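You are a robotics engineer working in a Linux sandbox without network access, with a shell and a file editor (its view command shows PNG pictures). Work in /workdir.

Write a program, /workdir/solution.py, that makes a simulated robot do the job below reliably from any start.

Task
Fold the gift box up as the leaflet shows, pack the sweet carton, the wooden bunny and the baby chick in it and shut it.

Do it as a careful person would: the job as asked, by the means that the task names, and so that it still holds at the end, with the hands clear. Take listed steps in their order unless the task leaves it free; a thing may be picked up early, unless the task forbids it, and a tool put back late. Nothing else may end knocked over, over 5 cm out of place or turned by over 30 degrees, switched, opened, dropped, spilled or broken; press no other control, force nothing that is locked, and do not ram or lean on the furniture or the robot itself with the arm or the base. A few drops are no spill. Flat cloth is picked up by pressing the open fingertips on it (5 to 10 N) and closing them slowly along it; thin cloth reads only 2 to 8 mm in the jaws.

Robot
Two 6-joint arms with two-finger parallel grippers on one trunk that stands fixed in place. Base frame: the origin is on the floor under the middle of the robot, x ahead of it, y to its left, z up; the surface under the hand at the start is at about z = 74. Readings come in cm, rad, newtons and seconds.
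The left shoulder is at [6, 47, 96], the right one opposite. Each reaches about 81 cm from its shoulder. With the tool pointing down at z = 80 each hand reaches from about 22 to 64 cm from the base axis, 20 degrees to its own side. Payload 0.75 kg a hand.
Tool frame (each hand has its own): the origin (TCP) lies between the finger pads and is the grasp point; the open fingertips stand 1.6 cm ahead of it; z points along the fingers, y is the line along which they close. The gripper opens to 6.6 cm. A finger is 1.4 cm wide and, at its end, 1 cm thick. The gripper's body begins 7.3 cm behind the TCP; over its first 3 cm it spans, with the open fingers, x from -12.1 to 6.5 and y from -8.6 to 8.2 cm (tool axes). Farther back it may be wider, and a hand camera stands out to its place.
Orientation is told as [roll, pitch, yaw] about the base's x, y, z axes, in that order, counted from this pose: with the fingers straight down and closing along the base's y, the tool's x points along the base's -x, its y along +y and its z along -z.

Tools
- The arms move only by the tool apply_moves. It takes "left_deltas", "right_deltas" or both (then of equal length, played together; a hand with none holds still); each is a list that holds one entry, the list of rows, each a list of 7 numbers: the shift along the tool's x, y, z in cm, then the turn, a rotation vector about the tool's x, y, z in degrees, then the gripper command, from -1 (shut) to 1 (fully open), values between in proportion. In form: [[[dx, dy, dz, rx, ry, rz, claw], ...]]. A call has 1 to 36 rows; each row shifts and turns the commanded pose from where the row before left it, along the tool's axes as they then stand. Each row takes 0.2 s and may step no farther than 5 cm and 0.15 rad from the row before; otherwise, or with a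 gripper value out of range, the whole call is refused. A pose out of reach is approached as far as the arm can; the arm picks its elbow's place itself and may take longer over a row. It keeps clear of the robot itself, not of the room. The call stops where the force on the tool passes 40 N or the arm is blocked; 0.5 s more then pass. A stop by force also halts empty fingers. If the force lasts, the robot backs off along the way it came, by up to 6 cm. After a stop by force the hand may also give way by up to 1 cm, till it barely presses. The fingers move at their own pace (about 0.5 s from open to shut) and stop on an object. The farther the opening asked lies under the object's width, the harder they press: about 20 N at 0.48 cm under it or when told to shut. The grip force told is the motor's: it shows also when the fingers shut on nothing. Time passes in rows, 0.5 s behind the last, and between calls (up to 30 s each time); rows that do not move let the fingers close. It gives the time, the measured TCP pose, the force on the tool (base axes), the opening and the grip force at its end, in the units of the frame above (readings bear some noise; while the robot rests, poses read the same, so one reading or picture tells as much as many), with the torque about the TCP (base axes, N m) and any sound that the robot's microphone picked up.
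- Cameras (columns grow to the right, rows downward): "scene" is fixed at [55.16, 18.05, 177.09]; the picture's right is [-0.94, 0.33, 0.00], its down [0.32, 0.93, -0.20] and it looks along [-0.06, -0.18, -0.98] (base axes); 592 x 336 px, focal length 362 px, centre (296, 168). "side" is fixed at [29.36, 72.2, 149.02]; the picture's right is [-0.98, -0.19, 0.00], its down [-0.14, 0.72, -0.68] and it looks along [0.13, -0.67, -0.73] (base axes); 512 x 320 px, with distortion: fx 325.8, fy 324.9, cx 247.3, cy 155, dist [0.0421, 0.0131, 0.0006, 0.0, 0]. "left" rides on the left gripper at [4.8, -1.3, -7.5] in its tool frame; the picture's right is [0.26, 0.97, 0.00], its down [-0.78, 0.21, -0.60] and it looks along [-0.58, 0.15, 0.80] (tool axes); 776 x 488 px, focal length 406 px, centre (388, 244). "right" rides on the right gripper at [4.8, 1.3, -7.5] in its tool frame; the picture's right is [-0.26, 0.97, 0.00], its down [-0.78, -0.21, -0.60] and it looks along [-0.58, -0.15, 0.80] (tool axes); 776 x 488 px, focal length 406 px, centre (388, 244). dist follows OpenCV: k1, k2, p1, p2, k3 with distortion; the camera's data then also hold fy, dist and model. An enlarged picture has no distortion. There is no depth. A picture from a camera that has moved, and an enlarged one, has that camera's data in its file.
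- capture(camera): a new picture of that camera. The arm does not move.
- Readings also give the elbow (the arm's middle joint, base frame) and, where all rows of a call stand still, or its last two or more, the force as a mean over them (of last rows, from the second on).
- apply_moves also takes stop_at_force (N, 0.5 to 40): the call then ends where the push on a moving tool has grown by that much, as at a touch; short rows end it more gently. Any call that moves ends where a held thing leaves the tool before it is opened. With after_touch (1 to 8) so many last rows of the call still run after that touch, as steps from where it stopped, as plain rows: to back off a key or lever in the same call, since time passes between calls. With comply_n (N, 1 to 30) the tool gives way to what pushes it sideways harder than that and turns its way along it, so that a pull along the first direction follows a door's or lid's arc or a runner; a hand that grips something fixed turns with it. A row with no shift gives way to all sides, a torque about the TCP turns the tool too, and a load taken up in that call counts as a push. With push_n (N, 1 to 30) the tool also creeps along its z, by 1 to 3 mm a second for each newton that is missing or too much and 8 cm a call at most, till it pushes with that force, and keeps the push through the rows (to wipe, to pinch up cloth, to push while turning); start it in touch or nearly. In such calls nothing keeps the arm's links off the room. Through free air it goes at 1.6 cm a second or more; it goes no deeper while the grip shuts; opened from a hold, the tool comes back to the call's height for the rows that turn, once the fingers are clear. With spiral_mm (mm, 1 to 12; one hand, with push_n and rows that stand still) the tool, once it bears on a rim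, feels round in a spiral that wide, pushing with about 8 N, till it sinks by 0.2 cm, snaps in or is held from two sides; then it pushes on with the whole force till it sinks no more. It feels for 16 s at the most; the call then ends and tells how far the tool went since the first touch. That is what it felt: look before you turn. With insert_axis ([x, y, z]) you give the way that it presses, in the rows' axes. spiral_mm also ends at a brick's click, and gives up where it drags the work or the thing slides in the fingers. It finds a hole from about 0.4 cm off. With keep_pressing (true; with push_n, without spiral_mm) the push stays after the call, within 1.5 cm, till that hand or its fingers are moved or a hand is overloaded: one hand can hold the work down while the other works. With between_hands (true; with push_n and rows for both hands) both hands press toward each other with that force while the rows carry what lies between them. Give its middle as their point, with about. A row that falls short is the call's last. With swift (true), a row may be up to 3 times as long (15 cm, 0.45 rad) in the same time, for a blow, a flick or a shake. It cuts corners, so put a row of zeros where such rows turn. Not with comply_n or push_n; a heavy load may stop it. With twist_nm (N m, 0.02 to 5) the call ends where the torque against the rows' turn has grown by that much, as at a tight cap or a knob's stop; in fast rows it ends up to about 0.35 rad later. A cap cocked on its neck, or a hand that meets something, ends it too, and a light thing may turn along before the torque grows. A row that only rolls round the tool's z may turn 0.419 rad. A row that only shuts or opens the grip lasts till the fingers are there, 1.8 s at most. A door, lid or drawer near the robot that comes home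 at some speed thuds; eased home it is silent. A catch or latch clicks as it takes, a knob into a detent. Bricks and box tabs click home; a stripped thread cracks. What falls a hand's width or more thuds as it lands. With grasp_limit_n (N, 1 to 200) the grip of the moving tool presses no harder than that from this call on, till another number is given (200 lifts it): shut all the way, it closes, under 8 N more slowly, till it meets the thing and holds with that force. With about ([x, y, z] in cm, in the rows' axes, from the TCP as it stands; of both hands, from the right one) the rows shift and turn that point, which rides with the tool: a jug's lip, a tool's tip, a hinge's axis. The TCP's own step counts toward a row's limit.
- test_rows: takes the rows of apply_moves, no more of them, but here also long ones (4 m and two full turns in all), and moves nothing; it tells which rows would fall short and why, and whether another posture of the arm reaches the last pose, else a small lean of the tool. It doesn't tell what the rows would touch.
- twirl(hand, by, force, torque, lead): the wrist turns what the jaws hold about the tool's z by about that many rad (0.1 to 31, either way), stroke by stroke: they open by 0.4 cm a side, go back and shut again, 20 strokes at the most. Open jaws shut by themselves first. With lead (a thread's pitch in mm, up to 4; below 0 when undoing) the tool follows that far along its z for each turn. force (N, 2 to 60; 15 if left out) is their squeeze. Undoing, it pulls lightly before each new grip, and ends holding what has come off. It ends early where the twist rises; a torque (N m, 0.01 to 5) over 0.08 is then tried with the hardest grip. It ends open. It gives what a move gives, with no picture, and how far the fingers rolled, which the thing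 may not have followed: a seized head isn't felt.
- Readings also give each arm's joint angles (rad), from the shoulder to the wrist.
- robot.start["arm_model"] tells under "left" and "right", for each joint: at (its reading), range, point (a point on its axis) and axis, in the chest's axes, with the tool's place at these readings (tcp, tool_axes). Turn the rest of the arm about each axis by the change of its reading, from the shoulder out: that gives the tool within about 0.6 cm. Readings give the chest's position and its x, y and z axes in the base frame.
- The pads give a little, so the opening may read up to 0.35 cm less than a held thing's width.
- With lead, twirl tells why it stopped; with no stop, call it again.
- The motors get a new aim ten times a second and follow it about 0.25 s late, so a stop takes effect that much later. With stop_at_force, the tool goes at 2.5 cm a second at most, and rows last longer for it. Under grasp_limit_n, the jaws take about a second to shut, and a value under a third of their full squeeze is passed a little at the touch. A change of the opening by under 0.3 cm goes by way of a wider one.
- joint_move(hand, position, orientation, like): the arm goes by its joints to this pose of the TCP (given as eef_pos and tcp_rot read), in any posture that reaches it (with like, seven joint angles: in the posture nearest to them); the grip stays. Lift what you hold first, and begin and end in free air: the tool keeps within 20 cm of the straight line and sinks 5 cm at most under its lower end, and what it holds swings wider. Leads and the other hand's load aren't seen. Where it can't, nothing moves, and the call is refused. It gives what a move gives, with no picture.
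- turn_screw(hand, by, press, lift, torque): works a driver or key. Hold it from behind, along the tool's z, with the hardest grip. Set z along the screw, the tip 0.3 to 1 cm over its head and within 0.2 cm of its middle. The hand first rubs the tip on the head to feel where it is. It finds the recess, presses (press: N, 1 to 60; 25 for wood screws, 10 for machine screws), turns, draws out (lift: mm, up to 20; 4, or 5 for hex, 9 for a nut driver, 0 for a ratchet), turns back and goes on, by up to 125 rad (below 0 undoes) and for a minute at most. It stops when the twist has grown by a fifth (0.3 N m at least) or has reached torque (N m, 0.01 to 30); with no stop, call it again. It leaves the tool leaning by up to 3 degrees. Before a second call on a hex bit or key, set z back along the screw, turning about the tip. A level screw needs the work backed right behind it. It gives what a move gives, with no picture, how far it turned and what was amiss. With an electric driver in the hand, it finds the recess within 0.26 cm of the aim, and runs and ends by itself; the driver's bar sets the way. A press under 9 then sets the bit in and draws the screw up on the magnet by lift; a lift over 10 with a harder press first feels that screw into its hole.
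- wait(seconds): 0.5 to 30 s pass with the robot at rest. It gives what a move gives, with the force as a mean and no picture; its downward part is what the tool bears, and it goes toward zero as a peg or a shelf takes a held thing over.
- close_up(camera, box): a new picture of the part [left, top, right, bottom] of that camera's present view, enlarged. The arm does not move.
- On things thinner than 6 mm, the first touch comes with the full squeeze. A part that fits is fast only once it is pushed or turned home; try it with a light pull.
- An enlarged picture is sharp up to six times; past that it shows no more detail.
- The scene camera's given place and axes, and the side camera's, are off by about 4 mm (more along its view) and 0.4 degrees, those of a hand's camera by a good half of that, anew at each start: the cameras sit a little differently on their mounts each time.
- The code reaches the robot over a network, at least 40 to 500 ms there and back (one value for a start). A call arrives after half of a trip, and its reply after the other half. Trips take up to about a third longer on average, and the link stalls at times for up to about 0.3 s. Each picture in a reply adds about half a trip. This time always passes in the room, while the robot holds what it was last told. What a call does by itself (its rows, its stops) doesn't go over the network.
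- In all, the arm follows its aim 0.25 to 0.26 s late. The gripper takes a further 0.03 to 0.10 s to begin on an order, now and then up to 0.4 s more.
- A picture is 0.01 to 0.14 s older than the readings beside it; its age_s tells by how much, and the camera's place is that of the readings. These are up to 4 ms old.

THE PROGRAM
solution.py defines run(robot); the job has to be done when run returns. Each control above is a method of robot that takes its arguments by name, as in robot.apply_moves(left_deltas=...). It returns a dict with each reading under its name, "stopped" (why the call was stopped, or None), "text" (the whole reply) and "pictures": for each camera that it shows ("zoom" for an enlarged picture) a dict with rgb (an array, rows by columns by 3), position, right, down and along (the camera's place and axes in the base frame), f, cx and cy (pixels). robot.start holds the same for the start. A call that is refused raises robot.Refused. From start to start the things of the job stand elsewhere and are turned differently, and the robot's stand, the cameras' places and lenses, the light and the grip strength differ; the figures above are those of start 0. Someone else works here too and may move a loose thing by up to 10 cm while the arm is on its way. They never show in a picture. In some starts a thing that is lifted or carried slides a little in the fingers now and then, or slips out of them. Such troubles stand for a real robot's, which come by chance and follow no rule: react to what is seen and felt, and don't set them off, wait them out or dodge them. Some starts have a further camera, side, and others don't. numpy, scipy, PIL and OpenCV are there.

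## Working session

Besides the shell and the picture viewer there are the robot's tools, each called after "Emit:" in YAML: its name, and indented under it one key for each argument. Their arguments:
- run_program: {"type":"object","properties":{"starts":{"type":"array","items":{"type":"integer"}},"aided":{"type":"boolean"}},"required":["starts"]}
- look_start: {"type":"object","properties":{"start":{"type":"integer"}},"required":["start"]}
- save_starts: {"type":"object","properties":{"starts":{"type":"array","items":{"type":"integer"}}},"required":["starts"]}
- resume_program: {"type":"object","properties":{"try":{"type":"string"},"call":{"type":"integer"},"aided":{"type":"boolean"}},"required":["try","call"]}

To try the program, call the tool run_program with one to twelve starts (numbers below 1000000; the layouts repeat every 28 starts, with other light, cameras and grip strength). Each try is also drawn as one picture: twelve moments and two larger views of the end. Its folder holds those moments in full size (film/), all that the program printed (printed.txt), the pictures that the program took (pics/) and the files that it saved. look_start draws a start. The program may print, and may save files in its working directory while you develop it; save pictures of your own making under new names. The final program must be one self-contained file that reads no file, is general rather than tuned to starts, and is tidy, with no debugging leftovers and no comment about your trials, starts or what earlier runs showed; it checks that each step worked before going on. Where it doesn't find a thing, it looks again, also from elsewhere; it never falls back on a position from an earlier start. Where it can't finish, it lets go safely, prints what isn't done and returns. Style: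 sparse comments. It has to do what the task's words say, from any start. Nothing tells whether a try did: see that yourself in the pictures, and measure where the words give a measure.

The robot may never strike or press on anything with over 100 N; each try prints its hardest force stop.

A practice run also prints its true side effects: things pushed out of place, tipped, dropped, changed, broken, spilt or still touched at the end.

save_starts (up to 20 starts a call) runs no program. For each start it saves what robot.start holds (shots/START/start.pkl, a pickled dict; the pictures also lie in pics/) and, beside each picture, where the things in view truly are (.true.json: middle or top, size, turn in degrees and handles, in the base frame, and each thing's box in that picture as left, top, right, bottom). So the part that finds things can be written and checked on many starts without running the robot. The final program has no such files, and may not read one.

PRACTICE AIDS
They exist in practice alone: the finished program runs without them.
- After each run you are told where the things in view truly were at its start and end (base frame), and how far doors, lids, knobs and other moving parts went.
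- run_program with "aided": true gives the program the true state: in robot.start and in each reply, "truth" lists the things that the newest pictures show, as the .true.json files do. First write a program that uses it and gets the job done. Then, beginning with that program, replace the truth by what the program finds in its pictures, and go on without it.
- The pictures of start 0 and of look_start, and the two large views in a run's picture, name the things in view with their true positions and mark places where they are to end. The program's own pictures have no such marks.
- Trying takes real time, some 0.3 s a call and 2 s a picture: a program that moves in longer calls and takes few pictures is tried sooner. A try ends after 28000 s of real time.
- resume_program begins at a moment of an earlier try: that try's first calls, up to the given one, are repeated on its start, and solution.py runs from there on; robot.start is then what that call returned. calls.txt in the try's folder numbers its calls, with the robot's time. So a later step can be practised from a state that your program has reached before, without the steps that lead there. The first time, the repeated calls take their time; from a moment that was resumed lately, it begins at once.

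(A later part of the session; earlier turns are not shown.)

```bash
cd /workdir; cat m_core.py m_motion.py
```

```text
import math
import re
from collections import Counter
from contextlib import suppress
from functools import cache, lru_cache

import cv2
import numpy as np
from scipy.ndimage import map_coordinates
from scipy.optimize import least_squares
from scipy.spatial.transform import Rotation

TABLE = 74.0
HANDS = ("left", "right")
TIP = 1.6  # fingertips ahead of the TCP
X, Y, Z = np.eye(3)
DOWN = np.diag([-1.0, 1.0, -1.0])
JOINTS = [0, 1, 3, 4, 5, 6]
LAG = np.array([4.8, 2.8, 8.8, 3.6, 2.3, 5.6]) / 1000  # joint friction, as the angle by which a joint trails
LAG_LOADED = np.array([0.0, 1.4, 0.0, 0.0, 0.0, 0.0]) / 1000  # this and the next two: rad for each N m
GIVE = np.array([12.0, 3.5, 5.0, 40.0, 9.0, 40.0]) / 1000
SAG = np.array([0.0, 2.9, 2.0, 10.0, 8.0, 0.0]) / 1000


class Failed(Exception):
    """A step went wrong and may be tried again."""


class Stuck(Exception):
    """The job can't be finished."""


def unit(v):
    v = np.asarray(v, float)
    return v / np.linalg.norm(v, axis=-1, keepdims=True)


def rot(v):
    return cv2.Rodrigues(np.asarray(v, float))[0]


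def turn(axis, degrees):
    return rot(np.asarray(axis, float) * np.radians(degrees))


def rotvec(R):
    return Rotation.from_matrix(R).as_rotvec()


def from_rpy(rpy):
    return Rotation.from_euler("xyz", rpy).as_matrix() @ DOWN


def cross(a, b):
    return np.array([a[1] * b[2] - a[2] * b[1], a[2] * b[0] - a[0] * b[2], a[0] * b[1] - a[1] * b[0]])


def tool_axes(along, closing):
    z = along / math.hypot(*along)
    x = cross(closing, z)
    x = x / math.hypot(*x)
    return np.array([x, cross(z, x), z]).T


class Arm:
    """Kinematics of one arm. True poses are those of the fingertips, with the joints' offsets added."""

    def __init__(self, name, start):
        m = start["arm_model"][name]
        chest = np.array([0.0, 0.0, round(start["chest position"][2], 1)])
        self.name = name
        self.at = np.array(m["at"])[JOINTS]
        self.points = np.array(m["point"])[JOINTS] + chest
        self.axes = unit(np.array(m["axis"])[JOINTS])
        self.limits = np.array(m["range"])[JOINTS]
        self.R = Rotation.from_matrix(np.array(m["tool_axes"]).T).as_matrix()
        self.tip = np.array(m["tcp"]) + chest + TIP * self.R[:, 2]
        self.offset = np.zeros(6)
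        self.measure()
        self.grip = 1.0
        self.read(start)
        self.reset()
        self.sent, self.lessons = (self.raw[0] + [0.15, 0.05, 0.9], DOWN), 0
        cam = start["pictures"][name]
        axes = self.raw[1].T @ np.column_stack([cam["right"], cam["down"], cam["along"]])
        self.told_mount = np.array([4.8, -1.3 if name == "left" else 1.3, -7.5 - TIP]), Rotation.from_matrix(axes).as_matrix()
        self.mount = self.told_mount

    def measure(self):
        tip, _, P, A = self.chain(np.zeros(6))
        self.shoulder, self.sense = P[1], np.sign(A[0, 2])
        self.upper, self.fore, self.hand = (np.linalg.norm(v) for v in (P[2] - P[1], P[4] - P[2], tip - P[4]))
        self.crook = math.atan2(*(P[2] - P[1])[::2])

    def read(self, r):
        n = self.name
        R = from_rpy(r[n + "_tcp_rot"])
        self.raw = (np.array(r[n + "_eef_pos"]) + TIP * R[:, 2], R)
        self.q = self.ik(*self.raw, np.array(r[n + "_joint angles"])[JOINTS])[0]
        self.gap = r[n + "_finger_gap"]
        self.force = np.array(r[n + "_force"])

    def reset(self):
        self.sent = self.raw
        self.lead = np.zeros(6)
        self.q_goal = self.q.copy()
        self.push = np.zeros(3)

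    def learn(self):
        """Corrects the reckoning of the commanded pose by where a move through free air has left the arm."""
        self.lessons += 1
        miss = self.pose[0] - self.goal[0]
        if np.linalg.norm(miss) > 0.9:
            self.sent = self.fk(self.q + self.lead - self.slack(self.q, np.zeros(3))[1])
        else:
            self.sent = (self.sent[0] + np.clip(miss, -0.5, 0.5) * max(1 / (self.lessons + 1), 0.15), self.sent[1])

    def slack(self, q, force):
        """How far each joint trails its command, and how far it gives way under the arm's weight and that force."""
        p, _, P, A = self.chain(q)
        masses = np.array([(P[1] + P[2]) / 2, (P[2] + P[4]) / 2, 0.6 * P[4] + 0.4 * p])
        borne = np.array([7.8, 6.9, 8.8]) * (np.arange(6)[:, None] <= [1, 2, 4])
        lever = borne @ masses - borne.sum(1)[:, None] * P
        weight = (lever[:, 0] * A[:, 1] - lever[:, 1] * A[:, 0]) / 100
        return LAG + LAG_LOADED * np.abs(weight), SAG * weight - GIVE * (np.cross(A, p - P) @ force) / 100

    def chain(self, q):
        R, t, P, A = np.eye(3), np.zeros(3), np.empty((6, 3)), np.empty((6, 3))
        for i in range(6):
            P[i], A[i] = R @ self.points[i] + t, R @ self.axes[i]
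            R = R @ rot(self.axes[i] * (q[i] - self.at[i]))
            t = P[i] - R @ self.points[i]
        return R @ self.tip + t, R @ self.R, P, A

    def fk(self, q):
        return self.chain(q)[:2]

    def ik(self, p, R, q):
        q = np.array(q, float)
        for _ in range(25):
            p0, R0, P, A = self.chain(q)
            e = np.r_[p - p0, 20 * cv2.Rodrigues(R @ R0.T)[0].ravel()]
            if np.abs(e).max() < 2e-3:
                break
            J = np.vstack([np.cross(A, p0 - P).T, 20 * A.T])
            d = J.T @ np.linalg.solve(J @ J.T + 0.05 * np.eye(6), e)
            q = np.clip(q + d * min(1.0, 0.4 / np.abs(d).max()), *self.limits.T)
        return q, np.abs(e).max()

    def posture(self, p, R):
        """Joint angles for this pose with the elbow up and the wrist bent down, how far it is out of reach, and the elbow."""
        x, y, z = p - self.hand * R[:, 2] - self.shoulder
        r, heading, a, b = math.hypot(x, y), math.atan2(y, x), self.upper, self.fore
        bend = math.acos(min(max((r * r + z * z - a * a - b * b) / (2 * a * b), -1), 1))
        rise = math.atan2(r, z) - math.atan2(b * math.sin(bend), a + b * math.cos(bend))
        ch, sh, c, s = math.cos(heading), math.sin(heading), math.cos(rise + bend), math.sin(rise + bend)
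        W = np.array([[ch * c, sh * c, -s], [-sh, ch, 0], [ch * s, sh * s, c]]) @ R
        q = np.array([self.sense * heading, rise - self.crook, bend + self.crook, self.sense * math.atan2(W[1, 2], W[0, 2]),
                      math.acos(min(W[2, 2], 1)), self.sense * math.atan2(W[2, 1], -W[2, 0])])
        elbow = self.shoulder + a * np.array([ch * math.sin(rise), sh * math.sin(rise), math.cos(rise)])
        return q, max(math.hypot(r, z) - a - b, 0), elbow

    @property
    def pose(self):
        return self.fk(self.q + self.offset)

    @property
    def goal(self):
        return self.fk(self.q_goal + self.offset)

    def camera(self, q=None):
        p, R = self.fk((self.q if q is None else q) + self.offset)
        return p + R @ self.mount[0], R @ self.mount[1]
from m_room import *
from m_track import *

# ---------------------------------------------------------------- motion
OTHER = {"left": "right", "right": "left"}
SIDE = {"left": 1, "right": -1}


def way(p=None, R=None, grip=None, push=(0, 0, 0), speed=None):
    """A waypoint: the fingertips' place, the tool's axes, the grip, the force that the tool is to exert, and cm/s."""
    return p, R, grip, np.asarray(push, float), speed


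def ease(arm, q, miss):
    """How far a posture is from the joints' limits, a stretched elbow and a straight wrist, on the scale of a clearance."""
    inside = np.minimum(q - arm.limits[:, 0], arm.limits[:, 1] - q).min()
    return min(8 * inside - 1.2, 40 * inside - 2.5, 8 * (q[2] - 0.35), 10 * abs(q[4]) - 2) - 2 * miss


class Motion:
    def __init__(self, robot):
        self.robot = robot
        self.arms = {h: Arm(h, robot.start) for h in HANDS}
        self.reply = robot.start
        self.box = None
        self.carrying = False
        self.trail = {h: [] for h in HANDS}
        self.clicks = 0
        self.things = np.zeros((0, 4), np.float32)

    def call(self, name, **args):
        r = self.reply = getattr(self.robot, name)(**args)
        if "left_eef_pos" in r:
            for arm in self.arms.values():
                arm.read(r)
        self.clicks += r["text"].count("click")
        return r

    def steps(self, arm, points, start=None):
        """Cuts waypoints into one step (true joint angles, grip, force) for each row."""
        q, grip, push = start or (arm.q_goal + arm.offset, arm.grip, arm.push)
        a = (*arm.fk(q), grip, push, 15)
        out = []
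        for w in points:
            b = [old if new is None else new for old, new in zip(a, way(*w))]
            v = rotvec(b[1] @ a[1].T)
            n = max(1, int(np.ceil(max(np.linalg.norm(b[0] - a[0]) / (0.2 * b[4]), np.linalg.norm(v) / 0.1, np.linalg.norm(b[3] - a[3]) / 9) - 1e-3)))
            for t in np.arange(1, n + 1) / n:
                q, miss = arm.ik(a[0] + (b[0] - a[0]) * t, rot(v * t) @ a[1], q)
                if miss > 0.05:
                    raise Failed(f"the {arm.name} hand can't reach {np.round(b[0], 1)}")
                out.append((q, a[2] + (b[2] - a[2]) * t, a[3] + (b[3] - a[3]) * t))
            a = b
        return out

    def rows(self, arm, steps):
        rows, states = [], []
        q0, (p0, R0), lead, jaws = arm.q_goal, arm.sent, arm.lead, arm.grip
        for q, grip, push in steps:
            q = q - arm.offset
            lag, sag = arm.slack(q, push)
            lead = np.clip(lead + 5 * (q - q0), -lag, lag)
            p, R = arm.fk(q + lead - sag)
            shift, v = R0.T @ (p - TIP * R[:, 2] - p0) + TIP * Z, rotvec(R0.T @ R)
            shift, v = shift / max(1, np.linalg.norm(shift) / 4.95), v / max(1, np.linalg.norm(v) / 0.148)
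            R = R0 @ rot(v)
            p = p0 + R0 @ (shift - TIP * Z) + TIP * R[:, 2]
            if abs(grip - jaws) > 0.1 or abs(grip) > 0.999:
                jaws = float(np.clip(grip, -1, 1))
            rows.append([*map(float, shift), *map(float, np.degrees(v)), jaws])
            q0, p0, R0 = q, p, R
            states.append((q, lead, (p, R), jaws, push))
        return rows, states

    def play(self, plans, **args):
        """Runs steps, the same number for each hand. Card that springs from a finger does not end the move."""
        while n := min(36, *map(len, plans.values())):
            held = {h: (arm.q_goal + arm.offset, arm.grip, arm.push) for h, arm in self.arms.items() if arm.push.any()}
            parts = {h: self.rows(self.arms[h], steps[:n]) for h, steps in plans.items()}
            r = self.call("apply_moves", **{h + "_deltas": [rows] for h, (rows, _) in parts.items()}, **args)
            if row := re.search(r"row (\d+)", r["stopped"] or ""):
                n = min(n, max(int(row[1]), 1))
            for h, (_, states) in parts.items():
                arm = self.arms[h]
                arm.q_goal, arm.lead, arm.sent, arm.grip, arm.push = states[n - 1]
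                self.trail[h] += plans[h][:n]
            short = [h for h in plans if f"{h} hand out of reach" in r["text"]]
            for h in HANDS if r["stopped"] else short:
                self.arms[h].reset()
            if short:
                raise Failed(f"the {short[0]} hand fell short")
            if r["stopped"] and (self.carrying or "left the tool" not in r["stopped"]):
                raise Failed(r["stopped"])
            plans = {h: steps[n - bool(r["stopped"]):] for h, steps in plans.items()}
            if r["stopped"]:
                plans = {h: [step] * min(map(len, plans.values())) for h, step in held.items()} | plans

    def move(self, h, *points, **args):
        self.play({h: self.steps(self.arms[h], points)}, **args)

    def press(self, h, force):
        """Corrects the push of a hand that is in touch by what it reads."""
        arm = self.arms[h]
        self.move(h, way(push=arm.push + force + arm.force))

    def wait(self, seconds):
        self.call("wait", seconds=seconds)

    def back_out(self, h):
        """Takes a hand back along the way that it has come since it left free air."""
        trail = [(q, grip, np.zeros(3)) for q, grip, _ in self.trail[h][::-1]]
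        for skipped in (0, 4, 12, max(len(trail) - 1, 0)):
            with suppress(Failed):
                self.play({h: trail[skipped:] + trail[-1:] * 2}, grasp_limit_n=200)
                break
        self.trail[h] = []

    def obstacles(self, h):
        other = self.arms[OTHER[h]]
        return np.concatenate([self.things, arm_cloud(other, *other.goal, other.grip)] + ([box_cloud(self.box)] if self.box else []))

    def swing(self, arm, q0, q1, grip):
        """Steps from one posture to another, by the joints."""
        t = np.linspace(0, 1, 30)
        poses = [arm.fk(q0 + (q1 - q0) * s) for s in t]
        cost = np.cumsum([0] + [max(np.linalg.norm(b[0] - a[0]) / 4.0, np.linalg.norm(rotvec(b[1] @ a[1].T)) / 0.12, np.abs(q1 - q0).max() / 29 / 0.2)
                                for a, b in zip(poses, poses[1:])]) + 1e-6 * t
        marks = np.r_[np.linspace(0, cost[-1], 2 + int(cost[-1]))[1:-1], np.maximum(cost[-1] - np.array([0.35, 0.08]), cost[-1] * 0.6), cost[-1]]
        return [(q0 + (q1 - q0) * s, grip, np.zeros(3)) for s in np.interp(np.sort(marks), cost, t)]

    def route(self, h, p, R, grip, load=0):
        """Steps through free air to that pose, by the first of some detours that keeps clear of everything."""
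        arm = self.arms[h]
        cloud = self.obstacles(h)
        q0, (q1, miss) = arm.q_goal + arm.offset, arm.ik(p, R, arm.posture(p, R)[0])
        if miss > 0.02:
            raise Failed(f"the {h} hand can't reach {np.round(p, 1)}")

        def room_at(q):
            tip, axes, P, _ = arm.chain(q)
            return min(clearance(arm, tip, axes, grip_of(load) if load else grip, cloud, P[2], load > 0), tip[2] - TABLE), tip

        ends = [(q0, *arm.fk(q0)), (q1, p, R)]
        room = [min(room_at(q)[0], 2.0) - 0.1 for q, _, _ in ends]
        rng = np.random.default_rng(0)
        # a detour leads from either end back along the tool, to the hand's own side, up and toward the robot
        detours = [(0, 0, 0, 0), (0, 0, 6, 0), (6, 0, 0, 0), (5, 0, 8, 0), (10, 0, 0, 0), (0, 10, 6, 0), (3, 12, 5, 4), (5, 0, 16, 0), (6, 14, 12, 0), (6, 22, 16, 0)]
        detours = [np.array([d, d]) for d in detours]
        best = (-np.inf, None, None)
        for i in range(70):
            detour = detours[i] if i < len(detours) else best[2] + rng.normal(size=(2, 4)) * [3, 6, 4, 3] * (rng.random((2, 4)) < 0.5)
            vias = [arm.ik(e - back * A[:, 2] + [-near, SIDE[h] * aside, up], A, q)[0] for (q, e, A), (back, aside, up, near) in zip(ends, detour) if i]
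            path = [q0, *vias, q1]
            legs = [self.swing(arm, a, b, grip) for a, b in zip(path, path[1:])]
            steps = [s for leg in legs[:-1] for s in leg[:-3] + leg[-1:]] + legs[-1]
            margin = np.inf
            for q, _, _ in steps:
                near, tip = room_at(q)
                need = min(2.0, *(r + 0.25 * np.linalg.norm(tip - e[1]) for r, e in zip(room, ends)))
                margin = min(margin, near - need)
                if margin < best[0]:
                    break
            if margin > best[0]:
                best = (margin, steps, detour)
            if best[0] > -0.02 * i:
                break
        if best[0] < -1.2:
            raise Failed(f"the {h} hand has no free way to {np.round(p, 1)}")
        return best[1]

    def travel(self, h, p, R, grip=None, load=0):
        arm = self.arms[h]
        grip = arm.grip if grip is None else grip
        if grip < arm.grip:
            self.play({h: [(arm.q_goal + arm.offset, grip, np.zeros(3))]})
        steps = self.route(h, p, R, arm.grip, load)
        steps[-3:] = [(q, grip, push) for q, _, push in steps[-3:]]
        self.trail[h] = []
        self.play({h: steps})
        self.trail[h] = steps[-1:]
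        arm.learn()

    def settle(self, h, within=0.15):
        arm = self.arms[h]
        for _ in range(3):
            if np.linalg.norm(arm.pose[0] - arm.goal[0]) < within:
                break
            q, arm.q_goal = arm.q_goal + arm.offset, arm.q.copy()
            self.play({h: [(q, arm.grip, np.zeros(3))]})
            arm.learn()
```

```bash
cd /workdir; cat m_cal.py m_plan.py
```

```text
from m_motion import *

# ---------------------------------------------------------------- calibration
VIEWPOINTS = [(45, -10, 0, 33), (10, -15, 25, 33), (45, 10, 15, 30), (85, 5, -10, 33), (110, -15, -25, 33), (60, -25, -25, 30), (30, -20, -15, 36), (0, 5, 30, 30)]
VIEWPOINTS += [(yaw, lean, roll, 35) for lean in (10, 0, 20) for yaw in (60, 30, 90, 5, 115) for roll in (0, 25, -25, 45, -45)]


def pose_error(a, b):
    return np.r_[a[0] - b[0], cv2.Rodrigues(a[1] @ b[1].T)[0].ravel()]


def adjust(arms, scene, box, sightings):
    """Fits the joints' offsets, the cameras' mounts and the blank's place to camera poses seen in the blank's frame.

    A sighting is (camera, joint readings, pose, covariance). Gives the scene camera's pose and the blank."""
    noise = np.diag([0.03] * 3 + [0.001] * 3) ** 2
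    whiten = [np.linalg.inv(np.linalg.cholesky(s[3] + noise)) for s in sightings]
    spread = np.r_[np.tile([0.02, 0.02, 0.03, 0.06, 0.06, 0.06], 2), np.tile([0.15] * 3 + [0.004] * 3, 2), [0.5] * 3, [0.007] * 3, 5, 5, 10]

    def parts(x):
        x = x * spread
        mounts = {h: shifted(arms[h].told_mount, d) for h, d in zip(HANDS, x[12:24].reshape(2, 6))}
        return dict(zip(HANDS, x[:12].reshape(2, 6))), mounts, shifted(scene, x[24:30]), box.state[:3] + x[30:]

    def residuals(x):
        offsets, mounts, fixed, (bx, by, yaw) = parts(x)
        back, out = turn(Z, box.state[2] - yaw), []
        for (name, q, seen, _), W in zip(sightings, whiten):
            p, R = fixed
            if name in arms:
                p, R = arms[name].fk(q + offsets[name])
                p, R = p + R @ mounts[name][0], R @ mounts[name][1]
            out.append(W @ pose_error((back @ (p - [bx, by, 0]) + [*box.state[:2], 0], back @ R), seen))
        return np.r_[np.concatenate(out), x]

    fit = least_squares(residuals, np.zeros(len(spread)))
    offsets, mounts, fixed, place = parts(least_squares(residuals, fit.x, loss="soft_l1", f_scale=2.0).x)
    for h, arm in arms.items():
        arm.offset, arm.mount = offsets[h], mounts[h]
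    return fixed, flat_box(*place)


class Eyes(Motion):
    def __init__(self, robot):
        super().__init__(robot)
        self.gains = {"scene": balance(robot.start["pictures"]["scene"])}
        self.lens = View(robot.start["pictures"]["scene"], self.gains["scene"])
        self.scene = self.lens.p, self.lens.R
        self.free, self.room, self.gifts = None, self.things, {}
        self.parked, self.locked = {}, {}

    def picture(self, h):
        picture = self.call("capture", camera=h)["pictures"][h]
        return View(picture, self.gains[h] if h in self.gains else balance(picture), self.arms[h].camera())

    def zoom(self, points):
        """An enlarged picture of the scene camera that holds these points."""
        size, uv = self.lens.size, self.lens.project(points, self.scene)
        lo, hi = uv.min(0) - 6, uv.max(0) + 6
        span = size * np.clip(((hi - lo) / size).max(), 1 / 6, 1)
        lo = np.clip((lo + hi - span) / 2, 0, size - span)
        reply = self.call("close_up", camera="scene", box=[int(round(v)) for v in (*lo, *(lo + span))])
        return View(reply["pictures"]["zoom"], self.gains["scene"], self.scene)

    def overview(self):
        return self.zoom([(x, y, TABLE) for x in (16, 74) for y in (-48, 46)])

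    def travel(self, h, *pose, **args):
        self.parked.pop(h, None)
        super().travel(h, *pose, **args)

    def rest(self, h):
        """Takes a hand out of the way and out of the scene camera's view of the table."""
        if self.parked.get(h) != "rest":
            self.travel(h, np.array([24, SIDE[h] * 54, 100.0]), turn(Z, -SIDE[h] * 20) @ DOWN)
            self.parked[h] = "rest"

    def face(self, h, eye, target):
        """Takes a hand's camera to that place and turns it on the target."""
        arm, along = self.arms[h], unit(target - eye)
        right = unit(cross(along, Z))
        R = turn(right, -7) @ np.array([right, cross(along, right), along]).T @ arm.mount[1].T
        self.travel(h, eye - R @ arm.mount[0], R, 1)

    def watch(self, h):
        """Takes a hand aside, with its camera on the box."""
        if self.parked.get(h) != "watch":
            middle = np.array([*self.box.state[:2], TABLE + 4])
            self.face(h, middle + [max(-5, 26 - middle[0]), SIDE[h] * 30, 24], middle + 2 * X)
            self.parked[h] = "watch"

    def viewpoint(self, h, yaw, lean, roll, distance):
        """A pose from which the hand's camera looks at the blank's middle."""
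        arm, s = self.arms[h], SIDE[h]
        R = turn(Z, -s * yaw) @ turn(Y, -lean) @ turn(X, -s * roll) @ DOWN
        aim = R @ arm.mount[1] @ unit([0, -0.15, 1])
        p = self.box.point([5, 0, 0]) - distance * aim - R @ arm.mount[0]
        return p + Z * max(0, TABLE + 12 - p[2]), R

    def sightings(self, h):
        arm, tried, found, gains = self.arms[h], [], [], []
        for spec in VIEWPOINTS:
            p, R = self.viewpoint(h, *spec)
            q, miss, elbow = arm.posture(p, R)
            new = all(np.linalg.norm(q - other) > 0.45 for other in tried)
            if len(found) < 8 and len(tried) < 12 and new and ease(arm, q, miss) > 0 and clearance(arm, p, R, 1, self.things, elbow) > 3:
                tried.append(q)
                self.travel(h, p, R, 1)
                view = self.picture(h)
                if seen := locate_camera(view, self.box, 100):
                    found.append((h, arm.q.copy(), *seen))
                    gains.append(balance(view.picture))
        if gains:
            self.gains[h] = np.median(gains, 0)
        self.rest(h)
        return found

    def calibrate(self):
        """Finds the blank and learns from it where the hands and cameras truly are."""
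        for h in HANDS:
            self.rest(h)
        for _ in range(4):
            self.gains["scene"] = balance(self.overview().picture)
            view = self.overview()
            self.free, self.room = survey(view)
            self.things = self.room
            self.box, share = find_blank(view)
            if share < 0.6:
                continue
            before = locate_camera(self.zoom(self.box.point(EDGE_AT)), self.box, 20)
            found = [self.sightings(h) for h in HANDS]
            after = locate_camera(self.zoom(self.box.point(EDGE_AT)), self.box, 20)
            if before and after and min(map(len, found)) > 2 and np.linalg.norm(before[0][0] - after[0][0]) < 1.5:
                self.scene, self.box = adjust(self.arms, self.scene, self.box, [("scene", None, *before), ("scene", None, *after), *found[0], *found[1]])
                self.free, self.room = survey(self.overview())
                self.find_gifts()
                return
        raise Stuck("the flat box is not to be seen")

    def inside(self, gift):
        x, y, _ = self.box.local(gift.foot)
        return abs(x) < WIDE and abs(y) < LONG

    def level(self, p):
        """The height of what a thing at p stands on, or None off the table."""
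        i, j = np.round((p[:2] - [TABLE_X[0, 0], TABLE_Y[0, 0]]) / CELL).astype(int)
        if (np.abs(self.box.local(p)[:2]) < [WIDE, LONG]).all():
            return TABLE + CARD
        if np.hypot(*(self.room[self.room[:, 3] > 0, :2] - p[:2]).T).min(initial=9) < 1.2:
            return TABLE + 0.4
        return TABLE if 0 <= i < len(self.free) and 0 <= j < len(self.free[0]) and self.free[i, j] > 0 else None

    def around(self, p, reach):
        return self.zoom([p + [x, y, 0] for x in (-reach, reach) for y in (-reach, reach)])

    def note(self, gifts, but=None):
        self.gifts.update(gifts)
        self.things = np.concatenate([self.room] + [gift.cloud() for name, gift in self.gifts.items() if name != but and not self.inside(gift)])

    def gift_views(self, wanted):
        """Pictures of where the wanted gifts were, of the tray and the box, from a hand too, and then of the whole table."""
        tray = self.room[self.room[:, 3] > 0, :3]
        places = [tray.mean(0)] * bool(len(tray)) + [self.box.point([0, 0, 0])]
        for name in GIFTS:
            if name in wanted and name in self.gifts:
                yield self.around(self.gifts[name].foot, 7)
        for p in places:
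            yield self.around(p, 12)
        for p in places[::-1]:
            with suppress(Failed):
                self.face("right", p + [max(-7, 24 - p[0]), -8, 32], p)
                view = self.picture("right")
                self.rest("right")
                yield view
        for x, y in grid((30, 54), (-32, -7, 18)):
            yield self.around(np.array([x, y, TABLE]), 14)

    def find_gifts(self):
        wanted = set(GIFTS)
        for view in self.gift_views(wanted):
            found = {name: gift for name in wanted if (gift := find_gift(view, name, self.level))}
            self.note(found)
            wanted -= set(found)
            if not wanted:
                break

    def aim(self, h, gift):
        """How far beside its reckoned place the hand's camera sees a gift that it is about to grip."""
        seen = find_gift(self.picture(h), gift.name, self.level)
        turned = seen and gift.name != "chick" and abs((seen.heading - gift.heading + 90) % 180 - 90) > 12
        if not seen or turned or np.linalg.norm(seen.foot - gift.foot) > 1.8:
            self.note({gift.name: seen or gift})
            raise Failed(f"the {gift.name} has moved")
        return seen.foot - gift.foot

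    def views(self, margin=3):
        corners = self.box.edges(np.arange(len(EDGE_AT)), np.zeros(len(EDGE_AT)))
        around = np.concatenate([corners + [x, y, 0] for x, y in grid((-margin, margin), (-margin, margin))] + [corners + 3 * Z])
        return [self.zoom(around)] + [self.picture(h) for h in HANDS if self.parked.get(h) == "watch"]

    def see(self, folds):
        return track([Evidence(view) for view in self.views()], self.box, folds, self.locked)

    def confirm(self):
        """Makes sure that the box has stayed in its place while a hand was on its way."""
        box, share = self.see({})
        if share < 0.45 or (np.abs(box.state - self.box.state)[:3] > [0.7, 0.7, 4]).any():
            raise Failed("the box has moved")

    def search(self, folds):
        """Looks for the box farther off. Gives it and the share of its edges that is found."""
        box = self.box.folded(folds or {})
        self.box = box.placed(find_place([Evidence(self.views(13)[0])], box.state, 12, 20)[:3])
        return self.see(None)
from m_cal import *

# ---------------------------------------------------------------- choosing stances


def polar(angle):
    return np.cos(np.radians(angle)), np.sin(np.radians(angle))


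def bear(R, n, gap=0.0):
    """How far the fingertips reach from their middle in that direction."""
    return 0.7 * abs(R[:, 0] @ n) + (1.0 + gap / 2) * abs(R[:, 1] @ n)


class Options:
    """A family of ways to do something: plan(*numbers) for numbers around the seeds."""

    def __init__(self, plan, seeds, spread):
        self.plan, self.seeds, self.spread = plan, np.array(seeds, float), np.array(spread, float)


class Hold(Options):
    """Ways to hold the box while the other hand works: by a pinch or a touch, and with a force downward. The hold is taken at a shift of entry."""

    def __init__(self, kind, plan, seeds, spread, force, pinch=False, entry=0):
        super().__init__(plan, seeds, spread)
        self.kind, self.force, self.pinch, self.entry = kind, force, pinch, entry


class Step(Options):
    """Ways for a hand to do a piece of work: act(*numbers) does it and gives the creases that it has worked on, with their likely folds."""

    def __init__(self, h, plan, seeds, spread, act, hold=None):
        super().__init__(plan, seeds, spread)
        self.h, self.act, self.hold = h, act, hold


class Planner(Eyes):
    attempt = 1

    def at(self, h, x, y, z):
        """A place by the box, with y toward that hand's side and z from the table."""
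        return self.box.point([x, SIDE[h] * y, z - CARD / 2])

    def along(self, h, x, y, z):
        return self.box.vector([x, SIDE[h] * y, z])

    def stance(self, h, ahead, out, camera):
        """Tool axes that lean toward the lid and to the hand's own side, its camera turned inward from the lid; degrees."""
        z = -unit(self.along(h, np.tan(np.radians(ahead)), np.tan(np.radians(out)), 1))
        c, s = polar(camera)
        return tool_axes(z, cross(self.along(h, c, -s, 0), z))

    def rooms(self, h, stages, held, borne, clouds):
        """The room that the hand has at each stage, and the other hand where it holds the box meanwhile.

        A stage is a waypoint, the box as it then stands and the panels that the fingers may touch."""
        def cloud(box, touched):
            key = (box.state.tobytes(), touched)
            if key not in clouds:
                clouds[key] = np.r_[self.things, box_cloud(box, touched)]
            return clouds[key]

        arm, other = self.arms[h], self.arms[OTHER[h]]
        rest, borne = (held[0][:3], held[1]) if held else ((*other.goal, other.grip), borne)
        q, miss, bent = other.posture(*rest[:2])
        if held:
            yield min(ease(other, q, miss), leeway(other, *held[0][:4]))
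        beside, before = arm_cloud(other, *rest), None
        for stage in stages:
            if stage is None:
                before = None
                continue
            point, box, touched = stage
            q, miss, elbow = arm.posture(*point[:2])
            yield ease(arm, q, miss) if before is None or np.abs(q - before).max() < 2.5 else -2
            yield clearance(arm, *point[:3], np.r_[cloud(box, touched), beside], elbow)
            before = q
            if borne:
                yield clearance(other, *rest, cloud(box, borne), bent)

    def choose(self, work, hold=None, borne=(), tries=250):
        """The room that the best numbers found for a step and for the other hand's hold leave, and these numbers.

        Where that hand holds the box already, borne names the panels that it touches."""
        h, n, clouds, rng = work.h, len(work.spread), {}, np.random.default_rng(self.attempt)
        seeds = [np.r_[a, b] for a in work.seeds for b in (hold.seeds if hold else [[]])]
        spread = np.r_[work.spread, hold.spread if hold else []]

        def worth(option, floor=-np.inf):
            total = 0.0
            for room in self.rooms(h, work.plan(*option[:n]), hold and hold.plan(*option[n:]), borne, clouds):
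                total -= max(1.2 - room, 0) ** 2
                if total < floor:
                    break
            return total

        best = (-np.inf,)
        for score, k in sorted(((worth(seed), k) for k, seed in enumerate(seeds)), reverse=True)[:3]:
            step = np.zeros(len(spread))
            for i in range(tries):
                if score + 0.03 * step @ step > -0.15:
                    break
                trial = step + rng.normal(size=len(step)) * (rng.random(len(step)) < 3 / len(step)) * (0.8, 0.25)[i % 2]
                cost = 0.03 * trial @ trial
                if (value := worth(seeds[k] + trial * spread, score + cost) - cost) > score:
                    step, score = trial, value
            if score > best[0]:
                best = (score, seeds[k] + step * spread)
            if best[0] > -1:
                break
        option = best[1]
        room = min(self.rooms(h, work.plan(*option[:n]), hold and hold.plan(*option[n:]), borne, clouds))
        return room, option[:n], option[n:]
```

```bash
cd /workdir; for s in 1016 1022 1003; do echo == $s; cat runs/077_start$s/log.txt | cut -c1-220 | head -24; echo; done
```

```text
== 1016
cal [ 26.1   2.8 -19.7] [ 25.9   2.6 -20. ] ['chick', 'bunny', 'carton']
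42 89s cpu22 10m lift the back wall: l+0.7 -> box(26.1 2.8 -20) l0.8 -> Ba2 Li-3 Tu2
67 146s cpu25 15m lift the back wall: l0.7 -> 
81 180s cpu26 20m lift the back wall: l0.7 -> 
95 213s cpu28 23m lift the back wall: l0.7 -> 
109 247s cpu29 27m lift the back wall: l0.7 -> box(26.1 2.8 -22)
122 280s cpu30 31m lift the back wall: l0.6 -> 
135 312s cpu32 34m lift the back wall: l0.6 -> 
149 346s cpu33 38m lift the back wall: l0.6 -> RO2
164 381s cpu34 41m lift the back wall: l0.6 -> LW-2
180 416s cpu36 44m lift the back wall:
END could not lift the back wall
180 416s cpu36

== 1022
cal [ 29.    5.3 -21.5] [ 28.5   5.3 -22. ] ['chick', 'bunny', 'carton']
42 83s cpu18 2m lift the back wall: l+0.7 -> box(29.0 5.4 -21) l0.9 -> Tu2
67 136s cpu21 5m lift the back wall: l0.7 -> Ba2 Li-3 LFE2
83 170s cpu22 10m lift the back wall: l0.7 -> 
99 205s cpu23 13m lift the back wall: l0.7 -> box(29.0 5.3 -23)
113 238s cpu25 17m lift the back wall: l0.7 [STOP 120 stopped in row 5 (right hand): the force on the tool passed its limit ] FAILED stopped in row 5 (right hand): the force on the tool passed its limit at 40 N (the read
129 271s cpu27 22m lift the back wall: l+0.7 -> LT-2 l0.8 -> 
155 320s cpu30 27m lift the back wall: l0.7 [STOP 164 stopped in row 2 (right hand): the force on the tool passed its limit ] FAILED stopped in row 2 (right hand): the force on the tool passed its limit at 40 N (the read
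173 355s cpu33 31m lift the back wall: l+0.6 ->  l0.8 -> 
199 405s cpu35 36m lift the back wall: l0.6 -> Ba4 RI2
216 440s cpu37 40m lift the back wall:
END could not lift the back wall
216 440s cpu37

== 1003
cal [36.7 17.1  7.8] [37.1 17.2  8. ] ['bunny', 'chick', 'carton']
42 75s cpu17 2m lift the back wall: l+0.9 -> box(36.7 17.2 8) l1.7 -> LO2 box(37.0 17.1 6)
65 120s cpu19 3m lift the back wall: l1.3 -> Ba2 Tu2 LT-2 LI-2 box(37.3 16.8 3)
81 150s cpu20 4m lift the back wall: l1.2 -> 
95 179s cpu21 5m lift the back wall: l1.0 -> box(37.8 16.5 -0)
109 207s cpu22 6m lift the back wall: l1.0 -> box(38.1 16.3 -3)
123 236s cpu23 7m lift the back wall: l1.0 -> 
139 267s cpu23 8m lift the back wall: l1.0 -> Tu3 box(38.5 15.9 -6)
154 297s cpu24 9m lift the back wall: l1.0 -> Li-2 box(38.9 15.5 -10)
170 328s cpu25 10m lift the back wall: l0.8 -> RBE2 RO2
187 361s cpu26 11m lift the back wall:
END could not lift the back wall
187 361s cpu26
```

```bash
cd /workdir; for s in 1016 1022 1003; do echo == $s; awk '/lift the back/{c++} c>=1&&c<=3' runs/077_start$s/verbose.txt | cut -c1-160 | head -44; echo; done
```

```text
== 1016
42 89s cpu22 10m lift the back wall:
   chose left 0.7 [27.8] [ 1.9  0.7 19.5 15.7]
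   43 l travel carton(21.0 -26.6 1.4 155 t0) bunny(23.9 -19.0 1.3 65 t0)

   47 r 1.9 -0.7 0.35 e -0.0 0.0 -0.0 f 2 -1 21 g6.6  
 -> box(26.1 2.8 -20)
   chose left 0.8 [29.3] []
   57 l 23.6 9.9 0.36 e -0.1 -0.0 -0.0 f -5 5 7 g0.0  
   58 l 23.6 8.6 0.36 e -0.1 -0.2 -0.0 f 1 5 4 g0.0  
   59 l 23.7 8.4 0.37 e -0.0 -0.2 0.0 f -2 8 3 g0.0  
   60 l 18.4 6.6 12.53 e -0.7 -1.7 0.3 f 4 -3 -1 g0.0 carton(20.6 -26.8 1.5 158 t1) bunny(22.8 -19.8 1.3 67 t1) chick(26.2 -12.2 2.2 159 t1) 
   62 l 21.7 11.0 8.78 e 0.1 -0.0 0.0 f 4 -4 -2 g0.0  
 -> Ba2 Li-3 Tu2

67 146s cpu25 15m lift the back wall:
   chose left 0.7 [29.1] []
   71 l 23.7 10.0 0.33 e 0.0 0.0 -0.1 f -4 5 7 g0.0  
   72 l 23.6 8.7 0.36 e -0.0 -0.1 0.0 f -2 9 4 g0.0  
   73 l 23.6 8.7 0.35 e -0.0 -0.0 0.0 f -5 10 4 g0.0  
   74 l 18.3 6.4 12.55 e -0.8 -2.0 0.4 f 3 -4 -1 g0.0 carton(20.7 -26.3 1.5 163 t1) bunny(21.8 -21.1 1.3 67 t1) chick(24.9 -11.8 2.2 165 t1) 
   76 l 21.7 11.1 8.83 e 0.1 0.1 0.1 f 5 -4 -2 g0.0  
 -> 

81 180s cpu26 20m lift the back wall:
   chose left 0.7 [29.3] []
   85 l 23.6 9.9 0.36 e -0.0 -0.0 -0.1 f -3 3 5 g0.0  
   86 l 23.7 8.7 0.34 e 0.0 -0.1 -0.0 f -2 6 6 g0.0  
   87 l 23.7 8.7 0.34 e 0.0 -0.0 -0.0 f -3 9 6 g0.0  
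   88 l 18.5 6.9 12.46 e -0.6 -1.5 0.2 f 4 -2 -2 g0.0 bunny(20.6 -22.8 1.3 82 t1) chick(23.3 -11.9 2.2 169 t1) 
   90 l 21.7 11.2 8.91 e 0.1 0.1 0.2 f 5 -4 -2 g0.0  
 -> 


== 1022
42 83s cpu18 2m lift the back wall:
   chose left 0.7 [29.6] [ 1.   1.3 21.3 24.1]
   43 l travel box(29.0 5.3 -21) carton(20.7 -15.7 1.6 41 t0) bunny(26.5 -21.5 1.3 -49 t0) chick(31.5 -27.8 2.1 41 t0)

   47 r 0.8 -1.3 0.43 e -0.2 -0.0 -0.1 f 0 -5 24 g6.6  
 -> box(29.0 5.4 -21)
   chose left 0.9 [33.9] []
   57 l 23.7 10.0 0.53 e 0.0 0.1 0.1 f -8 6 9 g0.0  
   58 l 23.7 8.5 0.51 e 0.1 -0.3 -0.0 f -2 7 4 g0.0  
   59 l 23.7 8.5 0.51 e 0.1 -0.0 -0.0 f -1 7 2 g0.0  
   60 l 18.5 6.4 12.69 e -0.6 -1.9 0.3 f 5 -2 -2 g0.0 carton(20.6 -16.4 1.6 42 t0) 
   62 l 21.7 10.9 9.01 e 0.2 -0.1 0.1 f 4 -3 -2 g0.0  
 -> Tu2

67 136s cpu21 5m lift the back wall:
   chose left 0.7 [30.5] []
   73 l 23.7 9.9 0.49 e 0.1 0.0 0.1 f -6 5 8 g0.0  
   74 l 23.7 8.5 0.46 e 0.0 -0.3 -0.0 f -0 7 5 g0.0  
   75 l 23.7 8.5 0.46 e 0.0 -0.0 -0.0 f -4 11 4 g0.0  
   76 l 18.4 6.1 12.70 e -0.7 -2.2 0.3 f 5 -3 -2 g0.0 carton(20.1 -16.6 1.6 45 t1) bunny(26.2 -21.5 1.3 -44 t1) chick(31.5 -26.9 2.1 46 t1) 
   78 l 21.7 11.0 8.97 e 0.2 0.1 0.1 f 4 -2 -1 g0.0  
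 -> Ba2 Li-3 LFE2

83 170s cpu22 10m lift the back wall:
   chose left 0.7 [30.9] []
   89 l 23.7 9.9 0.50 e 0.0 0.0 0.1 f -6 6 8 g0.0  
   90 l 23.5 8.9 0.51 e -0.1 0.1 0.0 f -2 6 4 g0.0  
   91 l 23.5 8.5 0.50 e -0.1 -0.3 -0.0 f -5 9 4 g0.0  
   92 l 18.6 7.0 12.57 e -0.5 -1.6 0.2 f 5 -4 -1 g0.0 carton(19.0 -17.6 1.6 45 t0) bunny(25.3 -22.2 1.3 -41 t0) chick(31.0 -27.2 2.1 49 t0) 
   94 l 21.6 11.5 8.89 e 0.0 0.3 0.0 f 5 -4 -2 g0.0  
 -> 


== 1003
42 75s cpu17 2m lift the back wall:
   chose left 0.9 [14.] [-1.1  6.7 79.2 46. ]
   43 l travel box(36.7 17.1 8) carton(-12.7 -36.0 1.4 76 t0) bunny(-4.7 -37.6 1.2 -14 t0) chick(3.0 -40.0 2.0 76 t0)

   48 r -1.2 -6.6 0.59 e -0.1 -0.1 -0.1 f -3 -1 20 g6.6  
 -> box(36.7 17.2 8)
   chose left 1.7 [14.] []
   55 l 23.6 9.8 0.09 e -0.1 -0.1 -0.1 f 0 -0 8 g0.0  
   56 l 23.6 8.6 0.10 e -0.1 -0.3 0.0 f -4 5 3 g0.0  
   57 l 23.7 8.4 0.12 e -0.1 -0.1 0.0 f -2 6 1 g0.0  
   58 l 18.5 6.4 12.18 e -0.6 -1.7 0.2 f 6 -0 -1 g0.0 box(37.0 17.0 6) 
   60 l 21.4 10.7 8.62 e -0.2 -0.1 0.1 f 6 -1 -2 g0.0  
 -> LO2 box(37.0 17.1 6)

65 120s cpu19 3m lift the back wall:
   chose left 1.3 [14.] []
   71 l 23.8 9.8 0.10 e 0.1 -0.1 -0.1 f -3 -0 4 g0.0  
   72 l 23.5 8.4 0.11 e -0.2 -0.4 0.0 f -4 7 3 g0.0  
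   73 l 23.7 8.0 0.20 e -0.0 -0.5 0.1 f -3 7 1 g0.0  
   74 l 18.4 6.1 12.30 e -0.7 -1.9 0.3 f 5 -1 -1 g0.0 box(37.3 16.8 3) 
   76 l 21.6 10.7 8.54 e 0.0 -0.0 0.0 f 5 -2 -2 g0.0  
 -> Ba2 Tu2 LT-2 LI-2 box(37.3 16.8 3)

81 150s cpu20 4m lift the back wall:
   chose left 1.2 [14.] []
   85 l 23.5 9.9 0.09 e -0.2 -0.0 -0.1 f -1 -1 8 g0.0  
   86 l 23.6 8.7 0.10 e -0.1 -0.1 0.0 f -5 7 4 g0.0  
   87 l 23.6 8.7 0.10 e -0.1 -0.0 0.0 f -4 6 3 g0.0  
   88 l 18.7 6.8 12.17 e -0.5 -1.5 0.2 f 5 -2 -2 g0.0  
   90 l 21.6 11.1 8.45 e -0.0 0.1 -0.1 f 5 -1 -2 g0.0  
 -> 
```

```bash
cd /workdir; cat m_box.py; ls runs | tail -60 | tr '\n' ' '
```

```text
from m_core import *

# ---------------------------------------------------------------- the box
# Box frame: origin under the middle of the floor, x toward the lid, y to the left; z = 0 is the card's mid-plane.
CARD = 0.2
LONG, WIDE, HIGH = 9.07, 5.35, 6.0
LID_AT, TUCK_AT, EAR_AT, WING_AT, TOP_AT, INNER_AT = 11.35, 21.83, 8.85, 8.27, 15.07, 15.57


def mirrored(half):
    return half + [(x, -y) for x, y in half[::-1]]


def box_panels():
    """name: (parent, point on the crease, its axis, outline in the flat blank)"""
    panels = {
        "floor": (None, (0, 0), Z, mirrored([(WIDE, LONG), (-WIDE, LONG)])),
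        "front": ("floor", (-WIDE, 0), Y, mirrored([(-10.24, 0.2), (-10.55, 0.8), (-11.33, 1.1), (-11.33, EAR_AT), (-WIDE, EAR_AT)])),
        "back": ("floor", (WIDE, 0), -Y, mirrored([(LID_AT, EAR_AT), (WIDE, EAR_AT)])),
        "lid": ("back", (LID_AT, 0), -Y, mirrored([(TUCK_AT, WING_AT), (LID_AT, WING_AT)])),
        "tuck": ("lid", (TUCK_AT, 0), -Y, mirrored([(27.26, 5.62), (27.1, 6.48), (26.62, 7.18), (25.92, 7.66), (25.06, 7.84), (TUCK_AT, 7.84)])),
    }
    ear = [(11.17, EAR_AT), (11.0, 11.32), (9.57, 13.78), (5.97, 13.78), (5.58, 13.42), (5.58, EAR_AT)]
    wing = [(21.34, WING_AT), (19.49, 13.44), (15.94, 13.44), (14.63, 12.55), (13.51, 11.65), (12.62, 10.76), (12.03, 9.87), (11.7, 9.0), (11.58, WING_AT)]
    sides = [
        ("front ear", "front", EAR_AT, [(-x, y) for x, y in ear]),
        ("back ear", "back", EAR_AT, ear),
        ("wing", "lid", WING_AT, wing),
        ("outer", "floor", LONG, [(5.44, LONG), (5.44, TOP_AT), (-5.44, TOP_AT), (-5.44, LONG)]),
        ("top", "outer", TOP_AT, [(5.1, TOP_AT), (5.1, INNER_AT), (-5.1, INNER_AT), (-5.1, TOP_AT)]),
        ("inner", "top", INNER_AT, [(5.1, INNER_AT), (4.85, 21.38), (3.9, 21.38), (3.7, 21.58), (1.95, 21.58), (1.75, 21.38), (-1.75, 21.38),
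                                    (-1.95, 21.58), (-3.7, 21.58), (-3.9, 21.38), (-4.85, 21.38), (-5.1, INNER_AT)]),
    ]
    for side, s in zip(HANDS, (1, -1)):
        for name, parent, at, outline in sides:
            parent = parent if parent in panels else f"{side} {parent}"
            panels[f"{side} {name}"] = (parent, (0, s * at), s * X, [(x, s * y) for x, y in outline])
    return panels


PANELS = box_panels()
NAMES = list(PANELS)
INDEX = {name: i for i, name in enumerate(NAMES)}
GRID = 20  # cells a cm in the map of the flat blank


def flat_map():
    labels = np.full((44 * GRID, 48 * GRID), -1, np.int32)
    for i, (_, _, _, outline) in enumerate(PANELS.values()):
        corners = ((np.array(outline) + [14, 24]) * GRID - 0.5)[:, ::-1]
        cv2.fillPoly(labels, [np.round(corners * 16).astype(np.int32)], i, shift=4)
    return labels


LABELS = flat_map()


def label_at(x, y):
    i = np.clip(((x + 14) * GRID).astype(int), 0, LABELS.shape[0] - 1)
    j = np.clip(((y + 24) * GRID).astype(int), 0, LABELS.shape[1] - 1)
    return LABELS[i, j]


def edge_samples(step=0.45):
    """Points along the panels' edges: panel, place, direction and outward normal, in the flat blank."""
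    out = []
    for i, (_, _, _, outline) in enumerate(PANELS.values()):
        poly = np.c_[outline, np.zeros(len(outline))]
        sign = np.sign(np.cross(poly, np.roll(poly, -1, 0))[:, 2].sum())
        for a, b in zip(poly, np.roll(poly, -1, 0)):
            length = np.linalg.norm(b - a)
            n = int((length - 0.4) / step)
            for s in 0.2 + (np.arange(n) + 0.5) / max(n, 1) * (length - 0.4):
                t = (b - a) / length
                out.append((i, a + s * t, t, sign * np.cross(t, Z)))
    return [np.array(column) for column in zip(*out)]


EDGE_PANEL, EDGE_AT, EDGE_ALONG, EDGE_OUT = edge_samples()


class Box:
    """state: x, y, yaw, then the fold of each crease; angles in degrees."""

    def __init__(self, state):
        self.state = np.array(state, float)
        n = len(NAMES)
        self.R, self.t = np.empty((n, 3, 3)), np.empty((n, 3))
        self.R[0], self.t[0] = turn(Z, state[2]), [state[0], state[1], TABLE + CARD / 2]
        for i in range(1, n):
            parent, at, axis, _ = PANELS[NAMES[i]]
            k, at = INDEX[parent], np.array([*at, 0.0])
            self.R[i] = self.R[k] @ turn(axis, state[2 + i])
            self.t[i] = self.t[k] + (self.R[k] - self.R[i]) @ at

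    def __getitem__(self, name):
        return self.state[2 + INDEX[name]]

    def over(self, side):
        """How far a side's inner wall is rolled over its outer wall."""
        return self[f"{side} top"] + self[f"{side} inner"]

    def placed(self, place):
        return Box(np.r_[place, self.state[3:]])

    def folded(self, folds):
        state = self.state.copy()
        for name, angle in folds.items():
            state[2 + INDEX[name]] = angle
        return box_of(tuple(state))

    def point(self, p, panel="floor"):
        i = INDEX[panel]
        return np.asarray(p, float) @ self.R[i].T + self.t[i]

    def vector(self, v, panel="floor"):
        return np.asarray(v, float) @ self.R[INDEX[panel]].T

    def local(self, p, panel="floor"):
        i = INDEX[panel]
        return (np.asarray(p, float) - self.t[i]) @ self.R[i]

    def edges(self, k, lift):
        R = self.R[EDGE_PANEL[k]]
        return np.einsum("nij,nj->ni", R, EDGE_AT[k]) + R[:, :, 2] * lift[:, None] + self.t[EDGE_PANEL[k]]

    def cast(self, origin, rays, panels=None):
        """The first panel that each ray meets (-1 for none) and how far along the ray it lies."""
        label, depth = np.full(len(rays), -1), np.full(len(rays), np.inf)
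        for i in range(len(NAMES)) if panels is None else panels:
            o, d = (origin - self.t[i]) @ self.R[i], rays @ self.R[i]
            s = np.clip(-o[2] / (d[:, 2] + 1e-12), -1e4, 1e4)
            hit = (label_at(o[0] + s * d[:, 0], o[1] + s * d[:, 1]) == i) & (s > 0) & (s < depth)
            label[hit], depth[hit] = i, s[hit]
        return label, depth


@lru_cache(500)
def box_of(state):
    return Box(state)


def flat_box(x, y, yaw):
    return Box(np.r_[x, y, yaw, np.zeros(len(NAMES) - 1)])
063_start21 063_start22 064_start0 064_start10 064_start2 064_start21 064_start22 064_start5 065_start21 066_start0 066_start15 066_start18 066_start19 066_start2 066_start21 066_start22 066_start5 067_start0 067_start12 067_start15 067_start21 067_start25 067_start27 067_start3 067_start30 067_start33 067_start47 067_start50 067_start7 068_start0 068_start1 068_start13 068_start15 068_start21 068_start24 068_start3 068_start30 068_start33 068_start4 068_start47 068_start50 069_start33 070_start33 071_start33 072_start33 073_start33 074_start33 075_start33 077_start1 077_start1000 077_start1003 077_start1006 077_start1014 077_start1015 077_start1016 077_start1017 077_start1019 077_start1022 077_start1024 077_start1025 
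```

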